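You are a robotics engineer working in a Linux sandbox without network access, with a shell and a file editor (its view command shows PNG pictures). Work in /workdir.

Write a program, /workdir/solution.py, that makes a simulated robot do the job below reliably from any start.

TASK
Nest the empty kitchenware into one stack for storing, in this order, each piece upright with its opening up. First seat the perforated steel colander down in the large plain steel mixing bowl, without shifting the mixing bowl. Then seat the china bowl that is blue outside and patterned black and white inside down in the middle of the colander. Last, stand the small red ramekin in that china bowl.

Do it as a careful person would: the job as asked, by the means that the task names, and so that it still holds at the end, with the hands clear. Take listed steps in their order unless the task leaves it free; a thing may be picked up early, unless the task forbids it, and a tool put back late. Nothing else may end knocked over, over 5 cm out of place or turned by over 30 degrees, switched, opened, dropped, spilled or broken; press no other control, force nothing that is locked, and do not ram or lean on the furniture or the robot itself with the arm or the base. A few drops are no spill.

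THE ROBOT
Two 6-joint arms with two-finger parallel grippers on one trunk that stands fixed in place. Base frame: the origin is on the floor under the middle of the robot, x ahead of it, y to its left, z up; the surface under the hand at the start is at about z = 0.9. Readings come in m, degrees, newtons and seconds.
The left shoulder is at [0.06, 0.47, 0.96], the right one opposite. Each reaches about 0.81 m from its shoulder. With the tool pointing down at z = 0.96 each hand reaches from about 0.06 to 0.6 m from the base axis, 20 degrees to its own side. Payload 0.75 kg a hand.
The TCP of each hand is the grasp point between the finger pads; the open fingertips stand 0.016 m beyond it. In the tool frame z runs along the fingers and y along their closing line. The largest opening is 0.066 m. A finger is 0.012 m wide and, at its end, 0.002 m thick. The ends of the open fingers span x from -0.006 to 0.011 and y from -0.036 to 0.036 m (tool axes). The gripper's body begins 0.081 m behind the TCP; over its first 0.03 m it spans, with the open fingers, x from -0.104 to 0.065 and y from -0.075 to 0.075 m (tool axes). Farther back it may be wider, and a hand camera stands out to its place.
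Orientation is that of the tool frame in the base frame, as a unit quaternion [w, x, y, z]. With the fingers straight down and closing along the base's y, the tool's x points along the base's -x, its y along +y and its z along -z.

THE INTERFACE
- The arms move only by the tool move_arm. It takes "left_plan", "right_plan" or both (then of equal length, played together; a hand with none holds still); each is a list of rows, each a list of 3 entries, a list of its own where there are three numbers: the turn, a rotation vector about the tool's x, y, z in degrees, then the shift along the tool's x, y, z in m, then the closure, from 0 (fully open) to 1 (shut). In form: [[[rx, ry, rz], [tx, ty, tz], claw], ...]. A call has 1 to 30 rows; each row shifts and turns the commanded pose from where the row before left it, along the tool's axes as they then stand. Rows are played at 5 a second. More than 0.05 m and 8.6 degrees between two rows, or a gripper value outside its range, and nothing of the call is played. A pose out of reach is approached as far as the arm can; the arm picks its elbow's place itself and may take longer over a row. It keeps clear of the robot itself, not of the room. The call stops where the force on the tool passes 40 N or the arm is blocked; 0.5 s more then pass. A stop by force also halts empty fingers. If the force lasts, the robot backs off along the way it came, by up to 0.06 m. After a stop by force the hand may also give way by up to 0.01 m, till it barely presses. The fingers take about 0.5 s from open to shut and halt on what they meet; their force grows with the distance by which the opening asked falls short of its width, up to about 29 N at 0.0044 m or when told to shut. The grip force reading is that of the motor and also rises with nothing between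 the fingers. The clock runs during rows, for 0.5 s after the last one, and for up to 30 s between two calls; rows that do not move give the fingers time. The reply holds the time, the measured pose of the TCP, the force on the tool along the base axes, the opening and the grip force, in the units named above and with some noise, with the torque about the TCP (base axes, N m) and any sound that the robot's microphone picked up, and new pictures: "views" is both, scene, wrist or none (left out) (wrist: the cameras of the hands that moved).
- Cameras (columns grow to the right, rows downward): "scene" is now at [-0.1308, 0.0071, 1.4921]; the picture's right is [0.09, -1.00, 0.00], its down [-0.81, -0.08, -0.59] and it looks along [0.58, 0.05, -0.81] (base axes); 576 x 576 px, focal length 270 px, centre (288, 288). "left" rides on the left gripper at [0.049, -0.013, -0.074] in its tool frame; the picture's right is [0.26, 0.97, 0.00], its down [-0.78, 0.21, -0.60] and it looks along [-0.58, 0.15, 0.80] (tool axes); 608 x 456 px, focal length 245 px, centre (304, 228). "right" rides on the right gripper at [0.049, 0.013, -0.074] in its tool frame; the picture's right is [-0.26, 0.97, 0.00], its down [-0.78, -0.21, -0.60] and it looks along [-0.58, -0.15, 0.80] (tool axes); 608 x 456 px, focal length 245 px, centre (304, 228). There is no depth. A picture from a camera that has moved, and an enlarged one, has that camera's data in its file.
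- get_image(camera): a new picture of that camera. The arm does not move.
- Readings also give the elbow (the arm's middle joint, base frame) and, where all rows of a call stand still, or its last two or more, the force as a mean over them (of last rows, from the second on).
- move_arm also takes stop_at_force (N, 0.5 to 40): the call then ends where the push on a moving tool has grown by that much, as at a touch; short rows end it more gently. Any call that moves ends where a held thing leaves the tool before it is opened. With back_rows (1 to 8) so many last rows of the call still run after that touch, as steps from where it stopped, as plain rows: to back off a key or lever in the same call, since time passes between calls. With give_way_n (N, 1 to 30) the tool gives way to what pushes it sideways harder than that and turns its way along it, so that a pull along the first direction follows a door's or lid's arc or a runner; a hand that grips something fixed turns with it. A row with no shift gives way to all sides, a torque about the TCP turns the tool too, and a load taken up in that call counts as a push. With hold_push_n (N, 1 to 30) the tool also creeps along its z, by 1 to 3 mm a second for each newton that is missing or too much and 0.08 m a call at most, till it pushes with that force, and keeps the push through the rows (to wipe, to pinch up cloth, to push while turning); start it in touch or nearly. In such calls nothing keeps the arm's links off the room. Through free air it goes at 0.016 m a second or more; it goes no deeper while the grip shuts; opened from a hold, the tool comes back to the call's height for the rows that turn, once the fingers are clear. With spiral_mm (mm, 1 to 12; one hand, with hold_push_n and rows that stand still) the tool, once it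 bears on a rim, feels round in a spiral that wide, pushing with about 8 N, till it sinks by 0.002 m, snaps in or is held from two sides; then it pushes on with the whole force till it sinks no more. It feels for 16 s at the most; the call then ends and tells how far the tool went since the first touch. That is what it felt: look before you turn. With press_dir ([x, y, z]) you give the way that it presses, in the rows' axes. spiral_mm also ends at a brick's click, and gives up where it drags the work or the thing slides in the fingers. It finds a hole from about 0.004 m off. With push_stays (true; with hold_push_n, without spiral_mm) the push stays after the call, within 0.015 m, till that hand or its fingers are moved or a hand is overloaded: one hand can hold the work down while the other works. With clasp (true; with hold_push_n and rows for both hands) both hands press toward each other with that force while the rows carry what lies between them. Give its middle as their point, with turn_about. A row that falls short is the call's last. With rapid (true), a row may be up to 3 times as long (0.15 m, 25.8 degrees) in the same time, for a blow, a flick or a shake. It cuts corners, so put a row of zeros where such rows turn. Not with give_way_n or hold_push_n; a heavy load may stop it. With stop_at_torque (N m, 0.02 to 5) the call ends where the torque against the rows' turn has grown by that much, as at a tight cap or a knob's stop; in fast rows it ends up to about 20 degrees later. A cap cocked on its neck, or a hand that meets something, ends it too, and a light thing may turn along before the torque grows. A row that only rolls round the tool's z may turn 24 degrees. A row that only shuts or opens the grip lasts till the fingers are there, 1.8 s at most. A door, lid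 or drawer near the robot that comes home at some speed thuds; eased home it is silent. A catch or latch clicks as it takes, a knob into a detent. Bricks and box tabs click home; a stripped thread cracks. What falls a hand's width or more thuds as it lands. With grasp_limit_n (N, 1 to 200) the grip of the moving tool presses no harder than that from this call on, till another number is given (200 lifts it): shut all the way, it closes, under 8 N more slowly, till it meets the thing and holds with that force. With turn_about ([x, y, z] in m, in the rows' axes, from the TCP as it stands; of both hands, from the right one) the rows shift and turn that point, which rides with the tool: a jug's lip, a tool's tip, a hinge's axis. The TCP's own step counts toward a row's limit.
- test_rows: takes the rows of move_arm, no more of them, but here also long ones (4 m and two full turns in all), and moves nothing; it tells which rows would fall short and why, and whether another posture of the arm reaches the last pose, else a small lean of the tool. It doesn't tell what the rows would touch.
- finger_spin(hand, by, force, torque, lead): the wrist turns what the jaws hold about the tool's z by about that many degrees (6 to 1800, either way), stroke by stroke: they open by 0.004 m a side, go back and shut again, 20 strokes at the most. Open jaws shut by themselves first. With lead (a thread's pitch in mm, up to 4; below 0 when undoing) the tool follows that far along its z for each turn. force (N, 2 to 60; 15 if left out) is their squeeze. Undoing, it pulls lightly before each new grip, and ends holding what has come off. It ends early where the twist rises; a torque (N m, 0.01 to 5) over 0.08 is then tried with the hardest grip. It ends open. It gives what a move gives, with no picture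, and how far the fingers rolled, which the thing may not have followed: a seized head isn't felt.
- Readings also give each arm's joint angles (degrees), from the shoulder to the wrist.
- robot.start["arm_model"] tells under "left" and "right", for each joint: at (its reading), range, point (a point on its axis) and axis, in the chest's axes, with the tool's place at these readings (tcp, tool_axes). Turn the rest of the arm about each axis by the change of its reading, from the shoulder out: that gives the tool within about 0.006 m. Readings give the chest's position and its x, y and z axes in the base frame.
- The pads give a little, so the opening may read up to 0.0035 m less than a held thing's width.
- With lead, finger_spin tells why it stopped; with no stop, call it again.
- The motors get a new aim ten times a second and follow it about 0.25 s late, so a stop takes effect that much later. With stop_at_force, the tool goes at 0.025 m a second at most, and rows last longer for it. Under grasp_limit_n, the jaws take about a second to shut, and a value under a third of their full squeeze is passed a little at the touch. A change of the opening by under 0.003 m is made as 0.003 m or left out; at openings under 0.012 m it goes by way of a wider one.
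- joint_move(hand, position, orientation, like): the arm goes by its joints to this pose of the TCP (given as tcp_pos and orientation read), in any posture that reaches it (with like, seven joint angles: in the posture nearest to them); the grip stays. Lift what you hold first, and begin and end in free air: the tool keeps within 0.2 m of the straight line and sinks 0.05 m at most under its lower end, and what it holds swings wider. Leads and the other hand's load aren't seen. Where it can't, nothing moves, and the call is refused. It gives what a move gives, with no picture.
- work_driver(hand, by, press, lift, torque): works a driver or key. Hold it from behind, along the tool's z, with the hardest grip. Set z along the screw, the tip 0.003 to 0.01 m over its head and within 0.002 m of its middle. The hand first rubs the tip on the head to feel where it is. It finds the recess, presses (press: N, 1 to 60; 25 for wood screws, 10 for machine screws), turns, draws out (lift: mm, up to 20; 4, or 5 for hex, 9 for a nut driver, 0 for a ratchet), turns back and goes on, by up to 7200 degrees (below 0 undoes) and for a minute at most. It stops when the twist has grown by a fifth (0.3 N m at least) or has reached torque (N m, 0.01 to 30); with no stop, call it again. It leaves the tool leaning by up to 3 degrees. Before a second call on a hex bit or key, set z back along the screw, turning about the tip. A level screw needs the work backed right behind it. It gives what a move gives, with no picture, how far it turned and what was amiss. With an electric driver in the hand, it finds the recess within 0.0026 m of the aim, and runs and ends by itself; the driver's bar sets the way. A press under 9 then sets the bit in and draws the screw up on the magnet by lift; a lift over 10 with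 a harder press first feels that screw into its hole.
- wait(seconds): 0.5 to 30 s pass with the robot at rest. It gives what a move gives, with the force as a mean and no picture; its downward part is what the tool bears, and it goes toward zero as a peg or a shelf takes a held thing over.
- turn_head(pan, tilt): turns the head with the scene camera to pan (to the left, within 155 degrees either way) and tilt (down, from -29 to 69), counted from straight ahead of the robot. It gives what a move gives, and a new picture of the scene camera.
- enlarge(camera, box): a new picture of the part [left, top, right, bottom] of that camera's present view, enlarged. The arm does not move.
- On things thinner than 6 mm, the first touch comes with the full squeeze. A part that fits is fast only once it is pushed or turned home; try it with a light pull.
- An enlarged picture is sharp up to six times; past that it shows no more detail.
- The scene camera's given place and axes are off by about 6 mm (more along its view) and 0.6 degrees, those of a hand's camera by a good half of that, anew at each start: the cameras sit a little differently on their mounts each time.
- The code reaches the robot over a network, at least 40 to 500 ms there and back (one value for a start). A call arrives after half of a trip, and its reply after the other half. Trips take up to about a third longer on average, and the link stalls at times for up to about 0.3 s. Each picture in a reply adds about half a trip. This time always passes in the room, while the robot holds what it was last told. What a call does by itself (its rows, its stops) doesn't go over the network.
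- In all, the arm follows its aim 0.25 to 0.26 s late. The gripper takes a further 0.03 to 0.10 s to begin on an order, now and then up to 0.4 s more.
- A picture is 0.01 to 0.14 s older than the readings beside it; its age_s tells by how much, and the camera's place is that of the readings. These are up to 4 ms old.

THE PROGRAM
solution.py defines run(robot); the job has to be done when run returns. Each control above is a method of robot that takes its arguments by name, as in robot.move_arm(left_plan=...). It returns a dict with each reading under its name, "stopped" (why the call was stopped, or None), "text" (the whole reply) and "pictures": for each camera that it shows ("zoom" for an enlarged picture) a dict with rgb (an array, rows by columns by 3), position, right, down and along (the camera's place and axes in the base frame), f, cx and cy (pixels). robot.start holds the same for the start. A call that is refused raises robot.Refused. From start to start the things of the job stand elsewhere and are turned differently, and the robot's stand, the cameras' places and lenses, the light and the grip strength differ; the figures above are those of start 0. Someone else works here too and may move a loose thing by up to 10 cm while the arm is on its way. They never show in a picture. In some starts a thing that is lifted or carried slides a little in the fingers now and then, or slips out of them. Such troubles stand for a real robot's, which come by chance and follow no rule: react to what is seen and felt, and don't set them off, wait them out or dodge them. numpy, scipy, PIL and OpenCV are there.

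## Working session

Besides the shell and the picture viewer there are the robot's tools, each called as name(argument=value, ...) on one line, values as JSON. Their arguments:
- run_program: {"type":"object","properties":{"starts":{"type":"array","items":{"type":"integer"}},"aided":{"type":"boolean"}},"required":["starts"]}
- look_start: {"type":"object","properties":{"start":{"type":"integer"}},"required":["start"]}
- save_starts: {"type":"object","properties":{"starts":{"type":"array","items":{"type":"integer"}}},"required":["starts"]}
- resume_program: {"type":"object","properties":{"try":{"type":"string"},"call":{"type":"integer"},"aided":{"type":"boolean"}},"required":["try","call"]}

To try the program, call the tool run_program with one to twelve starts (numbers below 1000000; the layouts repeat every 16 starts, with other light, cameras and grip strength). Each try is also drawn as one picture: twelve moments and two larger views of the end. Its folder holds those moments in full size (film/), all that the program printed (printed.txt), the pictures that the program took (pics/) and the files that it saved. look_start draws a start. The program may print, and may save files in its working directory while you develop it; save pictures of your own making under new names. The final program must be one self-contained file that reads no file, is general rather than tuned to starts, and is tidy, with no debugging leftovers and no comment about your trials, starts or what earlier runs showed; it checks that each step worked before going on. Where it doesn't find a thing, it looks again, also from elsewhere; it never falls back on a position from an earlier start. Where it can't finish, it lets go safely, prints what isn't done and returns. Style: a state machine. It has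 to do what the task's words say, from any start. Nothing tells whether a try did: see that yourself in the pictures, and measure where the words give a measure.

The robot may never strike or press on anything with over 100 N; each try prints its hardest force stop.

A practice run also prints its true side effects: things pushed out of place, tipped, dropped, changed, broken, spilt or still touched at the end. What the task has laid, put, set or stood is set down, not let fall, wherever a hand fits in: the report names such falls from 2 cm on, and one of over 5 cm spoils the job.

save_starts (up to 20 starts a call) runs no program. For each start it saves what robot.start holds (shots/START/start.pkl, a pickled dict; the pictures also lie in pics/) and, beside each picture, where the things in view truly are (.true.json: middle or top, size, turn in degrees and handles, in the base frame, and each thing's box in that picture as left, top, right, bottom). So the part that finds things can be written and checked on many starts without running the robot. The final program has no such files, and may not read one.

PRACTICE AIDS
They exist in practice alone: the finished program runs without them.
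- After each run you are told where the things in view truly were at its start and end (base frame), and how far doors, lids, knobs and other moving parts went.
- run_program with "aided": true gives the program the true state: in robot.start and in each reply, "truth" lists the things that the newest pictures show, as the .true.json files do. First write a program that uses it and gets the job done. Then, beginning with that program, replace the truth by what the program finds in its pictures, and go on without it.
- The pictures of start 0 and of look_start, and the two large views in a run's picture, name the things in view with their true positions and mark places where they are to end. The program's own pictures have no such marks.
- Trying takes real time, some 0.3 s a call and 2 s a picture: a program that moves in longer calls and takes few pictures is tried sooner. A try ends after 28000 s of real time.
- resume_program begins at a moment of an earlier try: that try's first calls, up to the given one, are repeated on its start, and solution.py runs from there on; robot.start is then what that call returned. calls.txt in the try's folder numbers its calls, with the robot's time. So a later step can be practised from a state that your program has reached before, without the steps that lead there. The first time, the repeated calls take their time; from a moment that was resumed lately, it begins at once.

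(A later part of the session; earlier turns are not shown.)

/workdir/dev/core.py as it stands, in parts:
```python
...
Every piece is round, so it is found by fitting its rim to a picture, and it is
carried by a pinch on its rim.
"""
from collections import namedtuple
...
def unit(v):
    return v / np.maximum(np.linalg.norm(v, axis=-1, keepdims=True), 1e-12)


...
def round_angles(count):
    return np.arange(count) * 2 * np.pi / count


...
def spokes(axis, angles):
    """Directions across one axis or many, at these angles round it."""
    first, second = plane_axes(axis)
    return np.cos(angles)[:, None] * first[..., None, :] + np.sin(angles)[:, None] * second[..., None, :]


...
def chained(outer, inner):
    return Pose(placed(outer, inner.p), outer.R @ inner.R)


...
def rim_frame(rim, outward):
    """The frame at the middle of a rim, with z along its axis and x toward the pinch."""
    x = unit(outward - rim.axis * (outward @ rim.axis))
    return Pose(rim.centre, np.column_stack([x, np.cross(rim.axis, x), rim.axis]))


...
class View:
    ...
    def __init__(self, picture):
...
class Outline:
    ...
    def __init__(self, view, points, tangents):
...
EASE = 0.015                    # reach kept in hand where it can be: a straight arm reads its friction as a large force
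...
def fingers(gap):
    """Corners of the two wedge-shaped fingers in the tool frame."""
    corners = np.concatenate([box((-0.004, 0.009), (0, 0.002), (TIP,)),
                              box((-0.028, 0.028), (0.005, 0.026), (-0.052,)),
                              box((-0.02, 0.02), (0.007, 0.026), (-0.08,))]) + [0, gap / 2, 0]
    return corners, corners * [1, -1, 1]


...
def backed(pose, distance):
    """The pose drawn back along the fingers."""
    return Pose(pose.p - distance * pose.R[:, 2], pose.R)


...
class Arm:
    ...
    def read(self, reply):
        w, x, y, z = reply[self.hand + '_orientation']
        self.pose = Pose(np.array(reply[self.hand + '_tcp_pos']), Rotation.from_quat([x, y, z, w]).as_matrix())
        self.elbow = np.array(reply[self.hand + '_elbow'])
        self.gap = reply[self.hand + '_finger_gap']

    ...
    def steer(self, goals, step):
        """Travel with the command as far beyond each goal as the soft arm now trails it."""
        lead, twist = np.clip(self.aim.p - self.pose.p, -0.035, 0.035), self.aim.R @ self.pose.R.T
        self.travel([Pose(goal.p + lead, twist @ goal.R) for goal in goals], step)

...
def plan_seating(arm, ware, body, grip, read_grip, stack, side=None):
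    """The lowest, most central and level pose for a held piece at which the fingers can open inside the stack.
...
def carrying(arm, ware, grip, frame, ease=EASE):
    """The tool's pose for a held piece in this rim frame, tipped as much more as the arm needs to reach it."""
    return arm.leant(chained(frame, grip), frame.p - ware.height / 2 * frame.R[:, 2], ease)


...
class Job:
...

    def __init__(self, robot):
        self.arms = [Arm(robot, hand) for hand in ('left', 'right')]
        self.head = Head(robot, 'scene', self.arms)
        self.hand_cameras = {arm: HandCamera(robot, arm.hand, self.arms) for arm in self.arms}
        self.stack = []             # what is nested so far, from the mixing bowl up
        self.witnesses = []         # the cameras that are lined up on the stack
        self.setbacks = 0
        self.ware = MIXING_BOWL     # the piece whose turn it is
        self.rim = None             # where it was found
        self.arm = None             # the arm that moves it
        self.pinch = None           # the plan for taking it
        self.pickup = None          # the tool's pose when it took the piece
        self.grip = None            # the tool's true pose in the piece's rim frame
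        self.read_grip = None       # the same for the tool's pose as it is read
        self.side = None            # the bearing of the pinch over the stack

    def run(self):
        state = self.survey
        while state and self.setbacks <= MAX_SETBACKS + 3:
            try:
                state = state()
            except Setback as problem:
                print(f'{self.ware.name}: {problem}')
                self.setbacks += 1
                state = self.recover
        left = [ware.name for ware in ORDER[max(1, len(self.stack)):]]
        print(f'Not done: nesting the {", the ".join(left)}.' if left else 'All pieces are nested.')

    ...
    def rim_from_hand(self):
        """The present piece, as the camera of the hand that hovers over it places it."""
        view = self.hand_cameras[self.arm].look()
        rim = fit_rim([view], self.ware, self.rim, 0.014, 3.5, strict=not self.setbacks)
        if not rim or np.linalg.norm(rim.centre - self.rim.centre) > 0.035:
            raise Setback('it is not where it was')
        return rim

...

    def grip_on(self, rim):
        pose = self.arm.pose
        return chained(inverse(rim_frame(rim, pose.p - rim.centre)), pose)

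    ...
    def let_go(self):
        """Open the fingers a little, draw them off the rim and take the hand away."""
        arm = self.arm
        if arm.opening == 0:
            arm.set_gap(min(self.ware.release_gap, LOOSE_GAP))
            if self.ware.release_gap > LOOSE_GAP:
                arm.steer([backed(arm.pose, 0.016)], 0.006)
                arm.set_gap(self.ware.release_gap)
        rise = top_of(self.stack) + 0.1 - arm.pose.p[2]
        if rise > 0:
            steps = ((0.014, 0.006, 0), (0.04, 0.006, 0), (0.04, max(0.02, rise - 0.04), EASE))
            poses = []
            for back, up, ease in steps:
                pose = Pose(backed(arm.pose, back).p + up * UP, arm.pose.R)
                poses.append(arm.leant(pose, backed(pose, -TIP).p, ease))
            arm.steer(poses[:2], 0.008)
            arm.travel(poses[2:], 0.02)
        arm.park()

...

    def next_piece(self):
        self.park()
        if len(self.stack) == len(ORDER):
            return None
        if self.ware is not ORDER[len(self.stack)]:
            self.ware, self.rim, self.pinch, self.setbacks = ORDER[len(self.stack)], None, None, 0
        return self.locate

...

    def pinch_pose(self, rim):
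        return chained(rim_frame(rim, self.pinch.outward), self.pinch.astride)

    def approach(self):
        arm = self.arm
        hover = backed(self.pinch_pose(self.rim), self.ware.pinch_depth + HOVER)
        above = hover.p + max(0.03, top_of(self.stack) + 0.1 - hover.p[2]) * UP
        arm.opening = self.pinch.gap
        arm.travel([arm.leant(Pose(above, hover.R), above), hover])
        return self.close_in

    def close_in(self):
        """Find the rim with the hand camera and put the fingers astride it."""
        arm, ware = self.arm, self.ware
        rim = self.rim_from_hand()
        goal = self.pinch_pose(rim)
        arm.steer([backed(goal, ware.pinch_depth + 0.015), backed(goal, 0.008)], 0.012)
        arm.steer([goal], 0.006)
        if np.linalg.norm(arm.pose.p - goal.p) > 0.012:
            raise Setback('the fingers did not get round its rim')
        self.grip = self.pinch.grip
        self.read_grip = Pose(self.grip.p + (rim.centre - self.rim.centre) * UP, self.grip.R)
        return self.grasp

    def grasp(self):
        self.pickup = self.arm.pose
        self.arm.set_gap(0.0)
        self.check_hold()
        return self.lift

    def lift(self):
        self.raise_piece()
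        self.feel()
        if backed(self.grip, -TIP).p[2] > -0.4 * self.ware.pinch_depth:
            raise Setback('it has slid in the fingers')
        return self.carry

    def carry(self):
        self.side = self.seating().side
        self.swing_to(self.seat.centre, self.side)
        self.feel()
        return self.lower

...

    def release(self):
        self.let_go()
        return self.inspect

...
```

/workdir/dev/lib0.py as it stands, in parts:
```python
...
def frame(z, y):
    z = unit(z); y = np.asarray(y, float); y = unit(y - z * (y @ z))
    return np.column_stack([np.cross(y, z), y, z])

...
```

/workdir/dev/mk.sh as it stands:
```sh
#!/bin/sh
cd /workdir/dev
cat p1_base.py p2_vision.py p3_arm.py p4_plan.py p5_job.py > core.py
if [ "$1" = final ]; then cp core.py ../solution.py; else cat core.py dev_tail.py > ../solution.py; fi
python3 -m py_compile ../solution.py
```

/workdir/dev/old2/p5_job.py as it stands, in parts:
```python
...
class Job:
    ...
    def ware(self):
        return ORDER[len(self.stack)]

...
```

run_program(starts=[100,101,102,104,105,106,108], aided=true)

```text
start 100: the program ran to its end; ended at 196 s after 142 calls; force stops 0; side effects: none; picture: runs/015_start100/film.png
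truly, at the start (base frame, m): colander middle [0.424, 0.349, 0.962], turned 7.0 degrees; steel mixing bowl middle [0.37, 0.062, 0.962], turned 178.0 degrees; serving bowl middle [0.34, -0.226, 0.937], turned 39.0 degrees; ramekin middle [0.579, -0.126, 0.923], turned 40.0 degrees; pork rind middle [0.581, -0.376, 0.957], turned -104.0 degrees; pork rind middle [0.6, -0.429, 0.95], turned -49.0 degrees; pork rind middle [0.581, -0.385, 0.939], turned -68.0 degrees; hot plate knob middle [0.57, 0.587, 0.942], turned to -90.0 degrees (shut -90.0, open 90.0); pork rind middle [0.587, -0.417, 0.931], turned -36.0 degrees; pork rind middle [0.614, -0.408, 0.941], turned -25.0 degrees; pork rind middle [0.621, -0.393, 0.958], turned 22.0 degrees; pork rind middle [0.619, -0.38, 0.941], turned 174.0 degrees; pork rind middle [0.634, -0.428, 0.949], turned -23.0 degrees; large glass bowl middle [0.615, -0.375, 0.938], turned -90.0 degrees; pork rind middle [0.608, -0.317, 0.948], turned -142.0 degrees; corn tortilla middle [0.596, -0.601, 0.906], its own corners [[0.543, -0.548, 0.906], [0.543, -0.654, 0.906], [0.649, -0.654, 0.906], [0.649, -0.548, 0.906]], 100% lying open
truly, at the end (base frame, m): colander middle [0.371, 0.062, 0.974], turned 12.0 degrees; steel mixing bowl middle [0.372, 0.062, 0.962], turned 178.0 degrees; serving bowl middle [0.368, 0.063, 0.971], turned 18.0 degrees; ramekin middle [0.368, 0.062, 0.963], turned 56.0 degrees; pork rind middle [0.581, -0.376, 0.957], turned -104.0 degrees; pork rind middle [0.6, -0.429, 0.95], turned -49.0 degrees; hot plate knob middle [0.57, 0.587, 0.942], turned to -90.0 degrees (shut -90.0, open 90.0); pork rind middle [0.621, -0.393, 0.958], turned 22.0 degrees; pork rind middle [0.604, -0.341, 0.945], turned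 -147.0 degrees; pork rind middle [0.619, -0.38, 0.941], turned 174.0 degrees; pork rind middle [0.634, -0.428, 0.949], turned -23.0 degrees; large glass bowl middle [0.615, -0.375, 0.938], turned -90.0 degrees; pork rind middle [0.608, -0.317, 0.948], turned -142.0 degrees; corn tortilla middle [0.596, -0.601, 0.906], its own corners [[0.543, -0.548, 0.906], [0.543, -0.654, 0.906], [0.649, -0.654, 0.906], [0.649, -0.548, 0.906]], 100% lying open; corn tortilla middle [0.595, -0.614, 0.908], its own corners [[0.521, -0.604, 0.908], [0.585, -0.688, 0.907], [0.67, -0.625, 0.908], [0.605, -0.539, 0.908]], 100% lying open; pork rind middle [0.649, -0.398, 0.943], turned 63.0 degrees
truly, parts that move: hot plate knob turns from -90 (shut) to 90 (open) degrees: -90 at the start, -90 to -90 on the way, -90 at the end; left table drawer slides from 0 (shut) to 340 (open) mm: 0 at the start, 0 to 0 on the way, 0 at the end; blender speed dial turns from -60 (shut) to 60 (open) degrees: -60 at the start, -60 to -60 on the way, -60 at the end; middle table drawer slides from 0 (shut) to 340 (open) mm: 0 at the start, 0 to 0 on the way, 0 at the end; blender pulse button slides from 0 (shut) to 3 (open) mm: -0 at the start, -0 to -0 on the way, -0 at the end; right table drawer slides from 0 (shut) to 340 (open) mm: 0 at the start, 0 to 0 on the way, 0 at the end
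FAULT head blind
colander: it is not in the fingers
All pieces are nested.

start 101: the program ran to its end; ended at 415 s after 218 calls; force stops 0; side effects: none; picture: runs/015_start101/film.png
truly, at the start (base frame, m): colander middle [0.41, 0.28, 0.962], turned -90.0 degrees; steel mixing bowl middle [0.4, 0.0, 0.962], turned -90.0 degrees; serving bowl middle [0.326, -0.28, 0.937], turned -119.0 degrees; ramekin middle [0.603, -0.296, 0.923], turned 146.0 degrees; pork rind middle [0.555, -0.475, 0.946], turned -72.0 degrees; pork rind middle [0.581, -0.476, 0.957], turned -104.0 degrees; hot plate knob middle [0.57, 0.487, 0.942], turned to -90.0 degrees (shut -90.0, open 90.0); pork rind middle [0.581, -0.485, 0.939], turned -68.0 degrees; pork rind middle [0.586, -0.43, 0.934], turned -150.0 degrees; pork rind middle [0.587, -0.517, 0.931], turned -36.0 degrees; pork rind middle [0.6, -0.529, 0.95], turned -49.0 degrees; pork rind middle [0.604, -0.441, 0.945], turned -147.0 degrees; pork rind middle [0.608, -0.417, 0.948], turned -142.0 degrees; pork rind middle [0.604, -0.464, 0.933], turned -166.0 degrees; pork rind middle [0.621, -0.493, 0.958], turned 22.0 degrees; pork rind middle [0.614, -0.508, 0.941], turned -25.0 degrees
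truly, at the end (base frame, m): colander middle [0.401, 0.002, 0.974], turned -80.0 degrees; steel mixing bowl middle [0.401, 0.002, 0.962], turned -87.0 degrees; serving bowl middle [0.404, 0.005, 0.971], turned 167.0 degrees; ramekin middle [0.603, -0.296, 0.923], turned 146.0 degrees; pork rind middle [0.555, -0.475, 0.946], turned -72.0 degrees; pork rind middle [0.581, -0.476, 0.957], turned -104.0 degrees; hot plate knob middle [0.57, 0.487, 0.942], turned to -90.0 degrees (shut -90.0, open 90.0); pork rind middle [0.581, -0.485, 0.939], turned -68.0 degrees; pork rind middle [0.587, -0.517, 0.931], turned -36.0 degrees; pork rind middle [0.6, -0.529, 0.95], turned -49.0 degrees; pork rind middle [0.604, -0.441, 0.945], turned -147.0 degrees; pork rind middle [0.604, -0.464, 0.933], turned -166.0 degrees; pork rind middle [0.621, -0.493, 0.958], turned 22.0 degrees; pork rind middle [0.614, -0.508, 0.941], turned -25.0 degrees; pork rind middle [0.619, -0.48, 0.941], turned 174.0 degrees; large glass bowl middle [0.615, -0.475, 0.938], turned -90.0 degrees
truly, parts that move: hot plate knob turns from -90 (shut) to 90 (open) degrees: -90 at the start, -90 to -90 on the way, -90 at the end; left table drawer slides from 0 (shut) to 340 (open) mm: 0 at the start, 0 to 0 on the way, 0 at the end; blender speed dial turns from -60 (shut) to 60 (open) degrees: -60 at the start, -60 to -60 on the way, -60 at the end; blender pulse button slides from 0 (shut) to 3 (open) mm: -0 at the start, -0 to -0 on the way, -0 at the end; middle table drawer slides from 0 (shut) to 340 (open) mm: 0 at the start, 0 to 0 on the way, 0 at the end; right table drawer slides from 0 (shut) to 340 (open) mm: 0 at the start, 0 to 0 on the way, 0 at the end
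FAULT all blind
ramekin: the ramekin is not to be seen
ramekin: the ramekin is not to be seen
ramekin: the ramekin is not to be seen
ramekin: the ramekin is not to be seen
ramekin: the ramekin is not to be seen
ramekin: the ramekin is not to be seen
ramekin: the ramekin is not to be seen
ramekin: the ramekin is not to be seen
Not done: nesting the ramekin.

start 102: the program ran to its end; ended at 524 s after 271 calls; force stops 0; side effects: none; picture: runs/015_start102/film.png
truly, at the start (base frame, m): colander middle [0.41, 0.18, 0.962], turned -90.0 degrees; steel mixing bowl middle [0.4, -0.1, 0.962], turned -90.0 degrees; serving bowl middle [0.368, -0.43, 0.937], turned 78.0 degrees; ramekin middle [0.668, -0.308, 0.923], turned -177.0 degrees; hot plate knob middle [0.57, 0.387, 0.942], turned to -90.0 degrees (shut -90.0, open 90.0); tea towel middle [0.365, 0.711, 0.903], its own corners [[0.265, 0.584, 0.901], [0.271, 0.584, 0.903], [0.27, 0.592, 0.904], [0.267, 0.595, 0.907]], 26% lying open; left table drawer middle [0.449, 0.49, 0.765], slid to 0.0 (shut 0.0, open 0.34); saucepan middle [0.664, 0.498, 1.032], turned 142.0 degrees; blender lid middle [0.695, -0.099, 1.248], turned 89.0 degrees; clear filler cap middle [0.695, -0.098, 1.245], turned 89.0 degrees; blender speed dial middle [0.599, -0.084, 0.948], turned to -60.0 degrees (shut -60.0, open 60.0); blender jar middle [0.695, -0.111, 1.138], turned 89.0 degrees
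truly, at the end (base frame, m): colander middle [0.403, -0.101, 0.974], turned -80.0 degrees; steel mixing bowl middle [0.402, -0.101, 0.962], turned -89.0 degrees; serving bowl middle [0.409, -0.1, 0.971], turned 21.0 degrees; ramekin middle [0.409, -0.1, 0.962], turned -176.0 degrees; hot plate knob middle [0.57, 0.387, 0.942], turned to -90.0 degrees (shut -90.0, open 90.0); tea towel middle [0.365, 0.711, 0.903], its own corners [[0.265, 0.584, 0.901], [0.271, 0.584, 0.903], [0.27, 0.592, 0.904], [0.267, 0.595, 0.907]], 26% lying open; pork rind middle [0.581, -0.576, 0.957], turned -104.0 degrees; pork rind middle [0.608, -0.517, 0.948], turned -142.0 degrees; pork rind middle [0.604, -0.542, 0.945], turned -147.0 degrees; pork rind middle [0.604, -0.565, 0.933], turned -166.0 degrees; pork rind middle [0.587, -0.617, 0.931], turned -36.0 degrees; pork rind middle [0.621, -0.593, 0.958], turned 22.0 degrees; pork rind middle [0.6, -0.629, 0.95], turned -49.0 degrees; large glass bowl middle [0.615, -0.575, 0.938], turned -90.0 degrees; pork rind middle [0.619, -0.58, 0.941], turned 174.0 degrees; pork rind middle [0.638, -0.522, 0.939], turned 154.0 degrees
truly, parts that move: hot plate knob turns from -90 (shut) to 90 (open) degrees: -90 at the start, -90 to -90 on the way, -90 at the end; left table drawer slides from 0 (shut) to 340 (open) mm: 0 at the start, 0 to 0 on the way, 0 at the end; blender speed dial turns from -60 (shut) to 60 (open) degrees: -60 at the start, -60 to -60 on the way, -60 at the end; blender pulse button slides from 0 (shut) to 3 (open) mm: -0 at the start, -0 to -0 on the way, -0 at the end; middle table drawer slides from 0 (shut) to 340 (open) mm: 0 at the start, 0 to 0 on the way, 0 at the end; right table drawer slides from 0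 (shut) to 340 (open) mm: 0 at the start, 0 to 0 on the way, 0 at the end
FAULT put back
colander: FAULT
colander: a move ended early: stopped in row 14 (left hand): the held thing left the tool; the commanded pose is now the measured one
china bowl: FAULT
ramekin: FAULT
ramekin: it is not where it was
All pieces are nested.

start 104: the program ran to its end; ended at 156 s after 105 calls; force stops 0; side effects: none; picture: runs/015_start104/film.png
truly, at the start (base frame, m): colander middle [0.41, 0.23, 0.962], turned -90.0 degrees; steel mixing bowl middle [0.4, -0.05, 0.962], turned -90.0 degrees; serving bowl middle [0.39, -0.369, 0.937], turned 27.0 degrees; ramekin middle [0.644, -0.27, 0.923], turned 148.0 degrees; hot plate knob middle [0.57, 0.437, 0.942], turned to -90.0 degrees (shut -90.0, open 90.0); tea towel middle [0.365, 0.761, 0.903], its own corners [[0.265, 0.634, 0.901], [0.271, 0.634, 0.903], [0.27, 0.642, 0.904], [0.267, 0.645, 0.907]], 26% lying open; left table drawer middle [0.449, 0.54, 0.765], slid to 0.0 (shut 0.0, open 0.34); saucepan middle [0.664, 0.548, 1.032], turned 142.0 degrees; blender pulse button middle [0.603, -0.08, 0.949], slid to -0.0 (shut 0.0, open 0.003); blender lid middle [0.695, -0.049, 1.248], turned 89.0 degrees; clear filler cap middle [0.695, -0.048, 1.245], turned 89.0 degrees
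truly, at the end (base frame, m): colander middle [0.402, -0.051, 0.974], turned -89.0 degrees; steel mixing bowl middle [0.401, -0.051, 0.962], turned -89.0 degrees; serving bowl middle [0.406, -0.052, 0.971], turned -49.0 degrees; ramekin middle [0.407, -0.051, 0.962], turned -166.0 degrees; pork rind middle [0.555, -0.525, 0.946], turned -73.0 degrees; pork rind middle [0.581, -0.526, 0.957], turned -104.0 degrees; hot plate knob middle [0.57, 0.437, 0.942], turned to -90.0 degrees (shut -90.0, open 90.0); pork rind middle [0.586, -0.48, 0.934], turned -150.0 degrees; pork rind middle [0.581, -0.535, 0.939], turned -68.0 degrees; pork rind middle [0.608, -0.467, 0.948], turned -142.0 degrees; pork rind middle [0.604, -0.492, 0.945], turned -147.0 degrees; pork rind middle [0.587, -0.567, 0.931], turned -36.0 degrees; pork rind middle [0.604, -0.515, 0.933], turned -166.0 degrees; pork rind middle [0.6, -0.579, 0.95], turned -49.0 degrees; pork rind middle [0.621, -0.543, 0.958], turned 22.0 degrees; pork rind middle [0.619, -0.53, 0.941], turned 174.0 degrees
truly, parts that move: hot plate knob turns from -90 (shut) to 90 (open) degrees: -90 at the start, -90 to -90 on the way, -90 at the end; left table drawer slides from 0 (shut) to 340 (open) mm: 0 at the start, 0 to 0 on the way, 0 at the end; blender pulse button slides from 0 (shut) to 3 (open) mm: -0 at the start, -0 to -0 on the way, -0 at the end; blender speed dial turns from -60 (shut) to 60 (open) degrees: -60 at the start, -60 to -60 on the way, -60 at the end; middle table drawer slides from 0 (shut) to 340 (open) mm: 0 at the start, 0 to 0 on the way, 0 at the end; right table drawer slides from 0 (shut) to 340 (open) mm: 0 at the start, 0 to 0 on the way, 0 at the end
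FAULT crooked 0
china bowl: FAULT
All pieces are nested.

start 105: the program ran to its end; ended at 148 s after 113 calls; force stops 0; side effects: none; picture: runs/015_start105/film.png
truly, at the start (base frame, m): colander middle [0.41, 0.28, 0.962], turned -90.0 degrees; steel mixing bowl middle [0.4, 0.0, 0.962], turned -90.0 degrees; serving bowl middle [0.331, -0.352, 0.937], turned -52.0 degrees; ramekin middle [0.652, -0.199, 0.923], turned 77.0 degrees; pork rind middle [0.555, -0.475, 0.946], turned -72.0 degrees; pork rind middle [0.581, -0.476, 0.957], turned -104.0 degrees; hot plate knob middle [0.57, 0.487, 0.942], turned to -90.0 degrees (shut -90.0, open 90.0); pork rind middle [0.581, -0.485, 0.939], turned -68.0 degrees; pork rind middle [0.586, -0.43, 0.934], turned -150.0 degrees; pork rind middle [0.587, -0.517, 0.931], turned -36.0 degrees; pork rind middle [0.6, -0.529, 0.95], turned -49.0 degrees; pork rind middle [0.604, -0.441, 0.945], turned -147.0 degrees; pork rind middle [0.608, -0.417, 0.948], turned -142.0 degrees; pork rind middle [0.604, -0.464, 0.933], turned -166.0 degrees; pork rind middle [0.621, -0.493, 0.958], turned 22.0 degrees; pork rind middle [0.614, -0.508, 0.941], turned -25.0 degrees
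truly, at the end (base frame, m): colander middle [0.4, -0.001, 0.974], turned -79.0 degrees; steel mixing bowl middle [0.4, -0.001, 0.962], turned -89.0 degrees; serving bowl middle [0.399, -0.004, 0.971], turned -119.0 degrees; ramekin middle [0.398, -0.003, 0.963], turned 120.0 degrees; pork rind middle [0.555, -0.475, 0.946], turned -72.0 degrees; pork rind middle [0.581, -0.476, 0.957], turned -104.0 degrees; hot plate knob middle [0.57, 0.487, 0.942], turned to -90.0 degrees (shut -90.0, open 90.0); pork rind middle [0.581, -0.485, 0.939], turned -68.0 degrees; pork rind middle [0.587, -0.517, 0.931], turned -36.0 degrees; pork rind middle [0.6, -0.529, 0.95], turned -49.0 degrees; pork rind middle [0.604, -0.441, 0.945], turned -147.0 degrees; pork rind middle [0.608, -0.417, 0.948], turned -142.0 degrees; pork rind middle [0.621, -0.493, 0.958], turned 22.0 degrees; pork rind middle [0.614, -0.508, 0.941], turned -25.0 degrees; pork rind middle [0.619, -0.48, 0.941], turned 174.0 degrees; large glass bowl middle [0.615, -0.475, 0.938], turned -90.0 degrees
truly, parts that move: hot plate knob turns from -90 (shut) to 90 (open) degrees: -90 at the start, -90 to -90 on the way, -90 at the end; left table drawer slides from 0 (shut) to 340 (open) mm: 0 at the start, 0 to 0 on the way, 0 at the end; blender speed dial turns from -60 (shut) to 60 (open) degrees: -60 at the start, -60 to -60 on the way, -60 at the end; blender pulse button slides from 0 (shut) to 3 (open) mm: -0 at the start, -0 to -0 on the way, -0 at the end; middle table drawer slides from 0 (shut) to 340 (open) mm: 0 at the start, 0 to 0 on the way, 0 at the end; right table drawer slides from 0 (shut) to 340 (open) mm: 0 at the start, 0 to 0 on the way, 0 at the end
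FAULT crooked 1
china bowl: FAULT
All pieces are nested.

start 106: the program ran to its end; ended at 159 s after 106 calls; force stops 0; side effects: none; picture: runs/015_start106/film.png
truly, at the start (base frame, m): colander middle [0.41, 0.23, 0.962], turned -90.0 degrees; steel mixing bowl middle [0.378, -0.082, 0.962], turned 1.0 degrees; serving bowl middle [0.326, -0.382, 0.937], turned 96.0 degrees; ramekin middle [0.643, -0.227, 0.923], turned 154.0 degrees; hot plate knob middle [0.57, 0.437, 0.942], turned to -90.0 degrees (shut -90.0, open 90.0); tea towel middle [0.365, 0.761, 0.903], its own corners [[0.265, 0.634, 0.901], [0.271, 0.634, 0.903], [0.27, 0.642, 0.904], [0.267, 0.645, 0.907]], 26% lying open; blender pulse button middle [0.603, -0.08, 0.949], slid to -0.0 (shut 0.0, open 0.003); blender lid middle [0.695, -0.049, 1.248], turned 89.0 degrees; clear filler cap middle [0.695, -0.048, 1.245], turned 89.0 degrees; left table drawer middle [0.449, 0.54, 0.765], slid to 0.0 (shut 0.0, open 0.34); blender jar middle [0.695, -0.061, 1.138], turned 89.0 degrees; blender speed dial middle [0.599, -0.034, 0.948], turned to -60.0 degrees (shut -60.0, open 60.0); saucepan middle [0.664, 0.548, 1.032], turned 142.0 degrees
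truly, at the end (base frame, m): colander middle [0.378, -0.082, 0.974], turned -89.0 degrees; steel mixing bowl middle [0.378, -0.082, 0.962], turned 3.0 degrees; serving bowl middle [0.375, -0.081, 0.971], turned 50.0 degrees; ramekin middle [0.375, -0.08, 0.962], turned -172.0 degrees; pork rind middle [0.555, -0.525, 0.946], turned -73.0 degrees; pork rind middle [0.581, -0.526, 0.957], turned -104.0 degrees; hot plate knob middle [0.57, 0.437, 0.942], turned to -90.0 degrees (shut -90.0, open 90.0); pork rind middle [0.581, -0.535, 0.939], turned -68.0 degrees; pork rind middle [0.586, -0.48, 0.934], turned -150.0 degrees; pork rind middle [0.608, -0.467, 0.948], turned -142.0 degrees; pork rind middle [0.604, -0.492, 0.945], turned -147.0 degrees; pork rind middle [0.587, -0.567, 0.931], turned -36.0 degrees; pork rind middle [0.604, -0.515, 0.933], turned -166.0 degrees; pork rind middle [0.6, -0.579, 0.95], turned -49.0 degrees; pork rind middle [0.621, -0.543, 0.958], turned 22.0 degrees; pork rind middle [0.613, -0.558, 0.941], turned -25.0 degrees
truly, parts that move: hot plate knob turns from -90 (shut) to 90 (open) degrees: -90 at the start, -90 to -90 on the way, -90 at the end; blender pulse button slides from 0 (shut) to 3 (open) mm: -0 at the start, -0 to -0 on the way, -0 at the end; left table drawer slides from 0 (shut) to 340 (open) mm: 0 at the start, 0 to 0 on the way, 0 at the end; blender speed dial turns from -60 (shut) to 60 (open) degrees: -60 at the start, -60 to -60 on the way, -60 at the end; middle table drawer slides from 0 (shut) to 340 (open) mm: 0 at the start, 0 to 0 on the way, 0 at the end; right table drawer slides from 0 (shut) to 340 (open) mm: 0 at the start, 0 to 0 on the way, 0 at the end
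FAULT crooked 2
china bowl: FAULT
All pieces are nested.

start 108: the program ran to its end; ended at 180 s after 105 calls; force stops 0; side effects: none; picture: runs/015_start108/film.png
truly, at the start (base frame, m): colander middle [0.46, 0.28, 0.962], turned -90.0 degrees; steel mixing bowl middle [0.45, 0.0, 0.962], turned -90.0 degrees; serving bowl middle [0.448, -0.295, 0.937], turned -179.0 degrees; ramekin middle [0.696, -0.283, 0.923], turned 78.0 degrees; pork rind middle [0.605, -0.475, 0.946], turned -72.0 degrees; hot plate knob middle [0.62, 0.487, 0.942], turned to -90.0 degrees (shut -90.0, open 90.0); pork rind middle [0.631, -0.476, 0.957], turned -104.0 degrees; pork rind middle [0.631, -0.485, 0.939], turned -68.0 degrees; pork rind middle [0.636, -0.43, 0.934], turned -150.0 degrees; pork rind middle [0.637, -0.517, 0.931], turned -36.0 degrees; pork rind middle [0.65, -0.529, 0.95], turned -49.0 degrees; pork rind middle [0.654, -0.441, 0.945], turned -147.0 degrees; pork rind middle [0.658, -0.417, 0.948], turned -142.0 degrees; pork rind middle [0.654, -0.464, 0.933], turned -166.0 degrees; pork rind middle [0.671, -0.493, 0.958], turned 22.0 degrees; pork rind middle [0.664, -0.508, 0.941], turned -25.0 degrees
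truly, at the end (base frame, m): colander middle [0.45, -0.001, 0.974], turned -83.0 degrees; steel mixing bowl middle [0.45, -0.001, 0.962], turned -85.0 degrees; serving bowl middle [0.456, 0.0, 0.971], turned 135.0 degrees; ramekin middle [0.455, 0.0, 0.962], turned 106.0 degrees; pork rind middle [0.631, -0.476, 0.957], turned -104.0 degrees; hot plate knob middle [0.62, 0.487, 0.942], turned to -90.0 degrees (shut -90.0, open 90.0); pork rind middle [0.631, -0.485, 0.939], turned -68.0 degrees; pork rind middle [0.637, -0.517, 0.931], turned -36.0 degrees; pork rind middle [0.65, -0.529, 0.95], turned -49.0 degrees; pork rind middle [0.658, -0.417, 0.948], turned -142.0 degrees; pork rind middle [0.671, -0.493, 0.958], turned 22.0 degrees; pork rind middle [0.664, -0.508, 0.941], turned -25.0 degrees; large glass bowl middle [0.665, -0.475, 0.938], turned -90.0 degrees; pork rind middle [0.684, -0.528, 0.949], turned -23.0 degrees; pork rind middle [0.688, -0.454, 0.944], turned 141.0 degrees; tea towel middle [0.415, 0.811, 0.903], its own corners [[0.315, 0.684, 0.901], [0.321, 0.684, 0.903], [0.32, 0.692, 0.904], [0.317, 0.695, 0.907]], 26% lying open
truly, parts that move: hot plate knob turns from -90 (shut) to 90 (open) degrees: -90 at the start, -90 to -90 on the way, -90 at the end; left table drawer slides from 0 (shut) to 340 (open) mm: 0 at the start, 0 to 0 on the way, 0 at the end; blender speed dial turns from -60 (shut) to 60 (open) degrees: -60 at the start, -60 to -60 on the way, -60 at the end; blender pulse button slides from 0 (shut) to 3 (open) mm: -0 at the start, -0 to -0 on the way, -0 at the end; middle table drawer slides from 0 (shut) to 340 (open) mm: 0 at the start, 0 to 0 on the way, 0 at the end; right table drawer slides from 0 (shut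) to 340 (open) mm: 0 at the start, 0 to 0 on the way, 0 at the end
FAULT crooked 3
china bowl: FAULT
All pieces are nested.
```

```bash
cd /workdir/dev; for s in 104 105 106 108; do echo "-- $s"; awk '/china bowl: FAULT/,/locate ramekin/' ../runs/015_start$s/dev.txt | grep -E "fit chi|^==|^china" | cut -c1-150; done; grep -A12 "colander: FAULT" ../runs/015_start102/dev.txt | cut -c1-200; grep -A3 "== locate colander" ../runs/015_start102/dev.txt | cut -c1-170
```

```text
-- 104
china bowl: FAULT
== recover china bowl t=89.5
== locate china bowl t=99.7
   #67 fit chi s s=0.99 move=[11.5 -1.  -1.2] axis=[2.9 0. ] err=[-7.5 -2.9 -0.5] true=[406. -52. 971.] tilt 3
== inspect china bowl t=100.9
   #68 fit chi s s=0.99 move=[11.5 -1.  -1.2] axis=[2.9 0. ] err=[-7.5 -2.9 -0.5] true=[406. -52. 971.] tilt 3
== locate ramekin t=100.9
-- 105
china bowl: FAULT
== recover china bowl t=87.6
== locate china bowl t=97.4
   #75 fit chi s s=1.00 move=[-1.  -2.4 -2.7] axis=[-3.5 -0.5] err=[-2.5 -1.8 -1.1] true=[399.  -4. 971.] tilt 3
== inspect china bowl t=98.5
   #76 fit chi s s=1.00 move=[-0.9 -2.4 -2.8] axis=[-3.6 -0.5] err=[-2.5 -1.8 -1.2] true=[399.  -4. 971.] tilt 3
== locate ramekin t=98.5
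-- 106
china bowl: FAULT
== recover china bowl t=88.7
== locate china bowl t=94.8
   #62 fit chi s s=1.00 move=[-1.3  1.2 -3.6] axis=[-3.4 -0.1] err=[ 4.3 -0.8 -2.3] true=[375. -81. 971.] tilt 3
== inspect china bowl t=96.0
   #63 fit chi s s=1.00 move=[-1.3  1.2 -3.6] axis=[-3.3 -0.2] err=[ 4.3 -0.8 -2.3] true=[375. -81. 971.] tilt 3
== locate ramekin t=96.0
-- 108
china bowl: FAULT
== recover china bowl t=102.6
== locate china bowl t=113.1
   #67 fit chi s s=0.96 move=[ 9.   2.3 -0.7] axis=[3.7 0.5] err=[6.  1.9 0.7] true=[456.   0. 971.] tilt 3
== inspect china bowl t=114.5
   #68 fit chi s s=0.96 move=[ 9.   2.3 -0.8] axis=[3.7 0.5] err=[6.  1.9 0.7] true=[456.   0. 971.] tilt 3
== locate ramekin t=114.5
colander: FAULT
== recover colander t=53.4
== put_back colander t=53.4
   #35 l t=58.2 p=[ 329.4  -20.1 1123.7] lag=[  4.9  -6.6 -34.4] F=25 gap=3.4 over=-19 
   #36 l t=62.4 p=[ 358.1  281.1 1164.1] lag=[  8.2  -0.7 -12.1] F=19 gap=4.0 over=-51 
   #37 fit col l s=0.53 move=[  2.3  -0.4 -11.4] axis=[ 7.3 -4.1] err=[-1.6  6.3 -6.4] true=[ 419.  188. 1103.] tilt 5
   #38 l t=66.3 p=[ 343.1  285.9 1040.4] lag=[  2.7   2.1 -10.3] F=16 gap=4.2 over=-135 
   #39 l t=69.0 p=[ 345.1  282.7 1021.5] lag=[-0.9  1.8 -2.4] F=5 gap=4.2 over=-152 
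   #40 l t=71.1 p=[ 345.2  281.8 1021.8] lag=[-0.8  0.9 -2.1] F=5 gap=22.1 over=-152 
   #41 l t=73.1 p=[ 346.7  286.8 1032.3] lag=[-0.9 -0.2 -6.3] F=9 gap=22.1 over=-142 
   #42 l t=75.8 p=[ 346.9  286.8 1032.5] lag=[-0.7 -0.2 -6.1] F=2 gap=34.0 over=-142 
   #43 l t=78.3 p=[ 352.   300.8 1071.5] lag=[-0.1 -1.5 -9.9] F=9 gap=34.0 over=-112 
   #44 l t=80.3 p=[ 350.7  302.6 1117.7] lag=[-0.6  0.6 -4. ] F=11 gap=34.0 over=-84 
== locate colander t=4.1
   #6 fit col s s=0.75 move=[ 6.2  4.  -4.6] axis=[0.1 0.1] err=[ 1.1 -1.1 -4.1] true=[410. 180. 962.] tilt 0
      find_handles 90 0.79
      plan_pinch left 120 [r 111 d 25 [ 13. -18.]] gap 0.046 cost 24.7
--
== locate colander t=85.8
   #48 fit col s s=0.53 move=[-4.3  5.2  7.4] axis=[3.4 1. ] err=[ -11.6 -282.2   17.5] true=[402. 184. 962.] tilt 0
      find_handles 177 0.14
   #50 fit col s s=0.74 move=[ 3.4  2.6 -4.7] axis=[0.1 0.1] err=[ 1.2 -1.5 -4.2] true=[402. 184. 962.] tilt 0
--
== locate colander t=125.0
   #68 fit col s s=0.54 move=[-9.6 10.2  3.2] axis=[-0.7  3. ] err=[  76.7 -426.5   13.3] true=[313. 331. 962.] tilt 0
      find_handles 10 0.18
   #70 fit col s s=0.75 move=[ 2.4  4.2 -3.3] axis=[-0.   0.3] err=[-0.5 -2.2 -2.8] true=[313. 331. 962.] tilt 0
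```

```bash
cd /workdir/dev; cp dev_tail_plain.py dev_tail.py; ./mk.sh final; awk 'length>120{print FILENAME":"FNR": "length}' p[1-5]_*.py; python3 -m pyflakes core.py 2>&1 | head; python3 - <<'E'
import ast,re,collections
src=open('core.py').read(); t=ast.parse(src)
names=[n.name for n in ast.walk(t) if isinstance(n,(ast.FunctionDef,ast.ClassDef))]
names+=[x.id for n in t.body if isinstance(n,ast.Assign) for x in n.targets if isinstance(x,ast.Name)]
names+=[a.asname or a.name for n in t.body if isinstance(n,(ast.Import,ast.ImportFrom)) for a in n.names]
names+=[n.attr for n in ast.walk(t) if isinstance(n,ast.Attribute) and isinstance(n.ctx,ast.Store)]
for n in sorted(set(names)):
    c=len(re.findall(r'\b'+n+r'\b',src))
    if c<2: print('unused',n)
E
awk 'length>120' core.py; grep -n "judged\|failed" core.py
```

```text
p1_base.py:69: 121
p2_vision.py:158: 121
p2_vision.py:218: 127
p4_plan.py:10: 122
p4_plan.py:84: 122
p5_job.py:444: 121
python3.13: No module named pyflakes
    hollow=((0.045, 0.002), (0.06, 0.0095), (0.083, 0.03), (0.1, 0.055), (0.113, 0.085), (0.121, 0.121), (0.128, 0.125)))
        return guess.centre + state[:, :3] + np.outer(lean @ (pivot - guess.centre), guess.axis), unit(guess.axis + lean)
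    inside = np.concatenate([rim.centre + part * ware.radius * spokes(rim.axis, round_angles(24)) for part in (0.3, 0.5, 0.7)])
# astride and grip are the tool's poses in the rim frame before and after the fingers shut, body the piece's points there.
    costs = {skew: 0.00012 * skew + plan_seating(arm, ware, body, grip, grip, stack).cost for skew, grip in grips.items()}
            arm.steer([carrying(arm, ware, self.read_grip, aim, min(EASE, left / 4))], np.clip(height / 8, 0.004, 0.014))
370:    return judged(ware, Rim(centres[0], axes[0]), scores[order[0]], strict)
373:def judged(ware, rim, score, strict):
679:def plan_pinch(arm, ware, rim, handles, stack, failed=None):
684:    A pinch like the failed one is taken only if there is no good other one.
705:                if failed and failed.arm is arm and degrees_between(failed.outward, heading(side)) < 22:
997:        """Whether the present piece is upright and down in the middle; judged more mildly after repeated tries."""
1101:        failed = self.pinch if self.setbacks >= 3 else None
1102:        pinches = [plan_pinch(arm, ware, self.rim, handles, self.stack, failed) for arm in self.arms]
```

```bash
cd /workdir/dev; python3 - <<'E'
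def sub(f,a,b):
    p=open(f).read(); assert p.count(a)==1,(f,a,p.count(a)); open(f,'w').write(p.replace(a,b))
sub('p1_base.py',"(0.113, 0.085), (0.121, 0.121), (0.128, 0.125)))","(0.113, 0.085), (0.121, 0.121),\n            (0.128, 0.125)))")
sub('p2_vision.py',"""        return guess.centre + state[:, :3] + np.outer(lean @ (pivot - guess.centre), guess.axis), unit(guess.axis + lean)
""","""        lift = np.outer(lean @ (pivot - guess.centre), guess.axis)
        return guess.centre + state[:, :3] + lift, unit(guess.axis + lean)
""")
sub('p2_vision.py',"""    inside = np.concatenate([rim.centre + part * ware.radius * spokes(rim.axis, round_angles(24)) for part in (0.3, 0.5, 0.7)])
""","""    radii = ware.radius * spokes(rim.axis, round_angles(24))
    inside = np.concatenate([rim.centre + part * radii for part in (0.3, 0.5, 0.7)])
""")
sub('p4_plan.py',"# astride and grip are the tool's poses in the rim frame before and after the fingers shut, body the piece's points there.",
 "# astride and grip are the tool's poses in the rim frame before and after the fingers shut;\n# body holds the piece's points in that frame.")
sub('p4_plan.py',"""    costs = {skew: 0.00012 * skew + plan_seating(arm, ware, body, grip, grip, stack).cost for skew, grip in grips.items()}
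""","""    costs = {skew: 0.00012 * skew + plan_seating(arm, ware, body, grip, grip, stack).cost
             for skew, grip in grips.items()}
""")
sub('p5_job.py',"""            arm.steer([carrying(arm, ware, self.read_grip, aim, min(EASE, left / 4))], np.clip(height / 8, 0.004, 0.014))
""","""            goal = carrying(arm, ware, self.read_grip, aim, min(EASE, left / 4))
            arm.steer([goal], np.clip(height / 8, 0.004, 0.014))
""")
sub('p5_job.py',"judged more mildly after repeated tries","judged more mildly after several setbacks")
sub('p5_job.py',"""    def __init__(self, robot):
        self.arms = [Arm""","""    def __init__(self, robot):
        self.robot = robot
        self.arms = [Arm""")
sub('p5_job.py',"except Setback as problem:","except (Setback, self.robot.Refused) as problem:")
sub('p5_job.py',"""        arm, ware = self.arm, self.ware
        rim = self.rim_from_hand()
        goal = self.pinch_pose(rim)
        arm.steer([backed(goal, ware.pinch_depth + 0.015), backed(goal, 0.008)], 0.012)
""","""        arm = self.arm
        rim = self.rim_from_hand()
        goal = self.pinch_pose(rim)
        arm.steer([backed(goal, self.ware.pinch_depth + 0.015), backed(goal, 0.008)], 0.012)
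""")
sub('p5_job.py','''    def next_piece(self):
''','''    def next_piece(self):
        """Take the hands away and turn to the first piece that is not nested yet."""
''')
sub('p5_job.py','''    def approach(self):
''','''    def approach(self):
        """Bring the open fingers over the place of the pinch."""
''')
sub('p5_job.py','''    def grasp(self):
''','''    def grasp(self):
        """Shut the fingers on the wall."""
''')
sub('p5_job.py','''    def lift(self):
''','''    def lift(self):
        """Raise the piece, and check that it is still well in the fingers."""
''')
sub('p5_job.py','''    def carry(self):
''','''    def carry(self):
        """Bring the piece over the stack."""
''')
sub('p5_job.py','''    def release(self):
''','''    def release(self):
        """Leave the piece in the stack."""
''')
# the helper goes to the other helpers
sub('p5_job.py','''    def pinch_pose(self, rim):
        return chained(rim_frame(rim, self.pinch.outward), self.pinch.astride)

''','')
sub('p5_job.py','''    def grip_on(self, rim):
''','''    def pinch_pose(self, rim):
        return chained(rim_frame(rim, self.pinch.outward), self.pinch.astride)

    def grip_on(self, rim):
''')
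sub('p1_base.py','''carried by a pinch on its rim.
"""''','''carried by a pinch on its rim. The states of the job are

    survey -> next_piece -> locate -> sight_stack -> approach -> close_in -> grasp
           -> lift -> carry -> lower -> release -> inspect -> next_piece

with straighten for a piece that lies crooked in the stack, and recover after any step that fails.
"""''')
E
./mk.sh final; awk 'length>120' core.py; wc -l ../solution.py; grep -n "truth\|open(\|pickle\|print(" ../solution.py; head -22 ../solution.py
```

```text
1283 ../solution.py
916:                print(f'{self.ware.name}: {problem}')
920:        print(f'Not done: nesting the {", the ".join(left)}.' if left else 'All pieces are nested.')
1128:            print('The stack is not where it was.')
1242:                print('The mixing bowl has shifted.')
"""Nest the colander, the china bowl and the ramekin in the steel mixing bowl.

Every piece is round, so it is found by fitting its rim to a picture, and it is
carried by a pinch on its rim. The states of the job are

    survey -> next_piece -> locate -> sight_stack -> approach -> close_in -> grasp
           -> lift -> carry -> lower -> release -> inspect -> next_piece

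with straighten for a piece that lies crooked in the stack, and recover after any step that fails.
"""
from collections import namedtuple
from contextlib import suppress
from copy import copy
from dataclasses import dataclass
from itertools import combinations, product

import cv2
import numpy as np
from scipy.spatial.transform import Rotation

UP = np.array([0.0, 0.0, 1.0])
COUNTER_Z = 0.9
```

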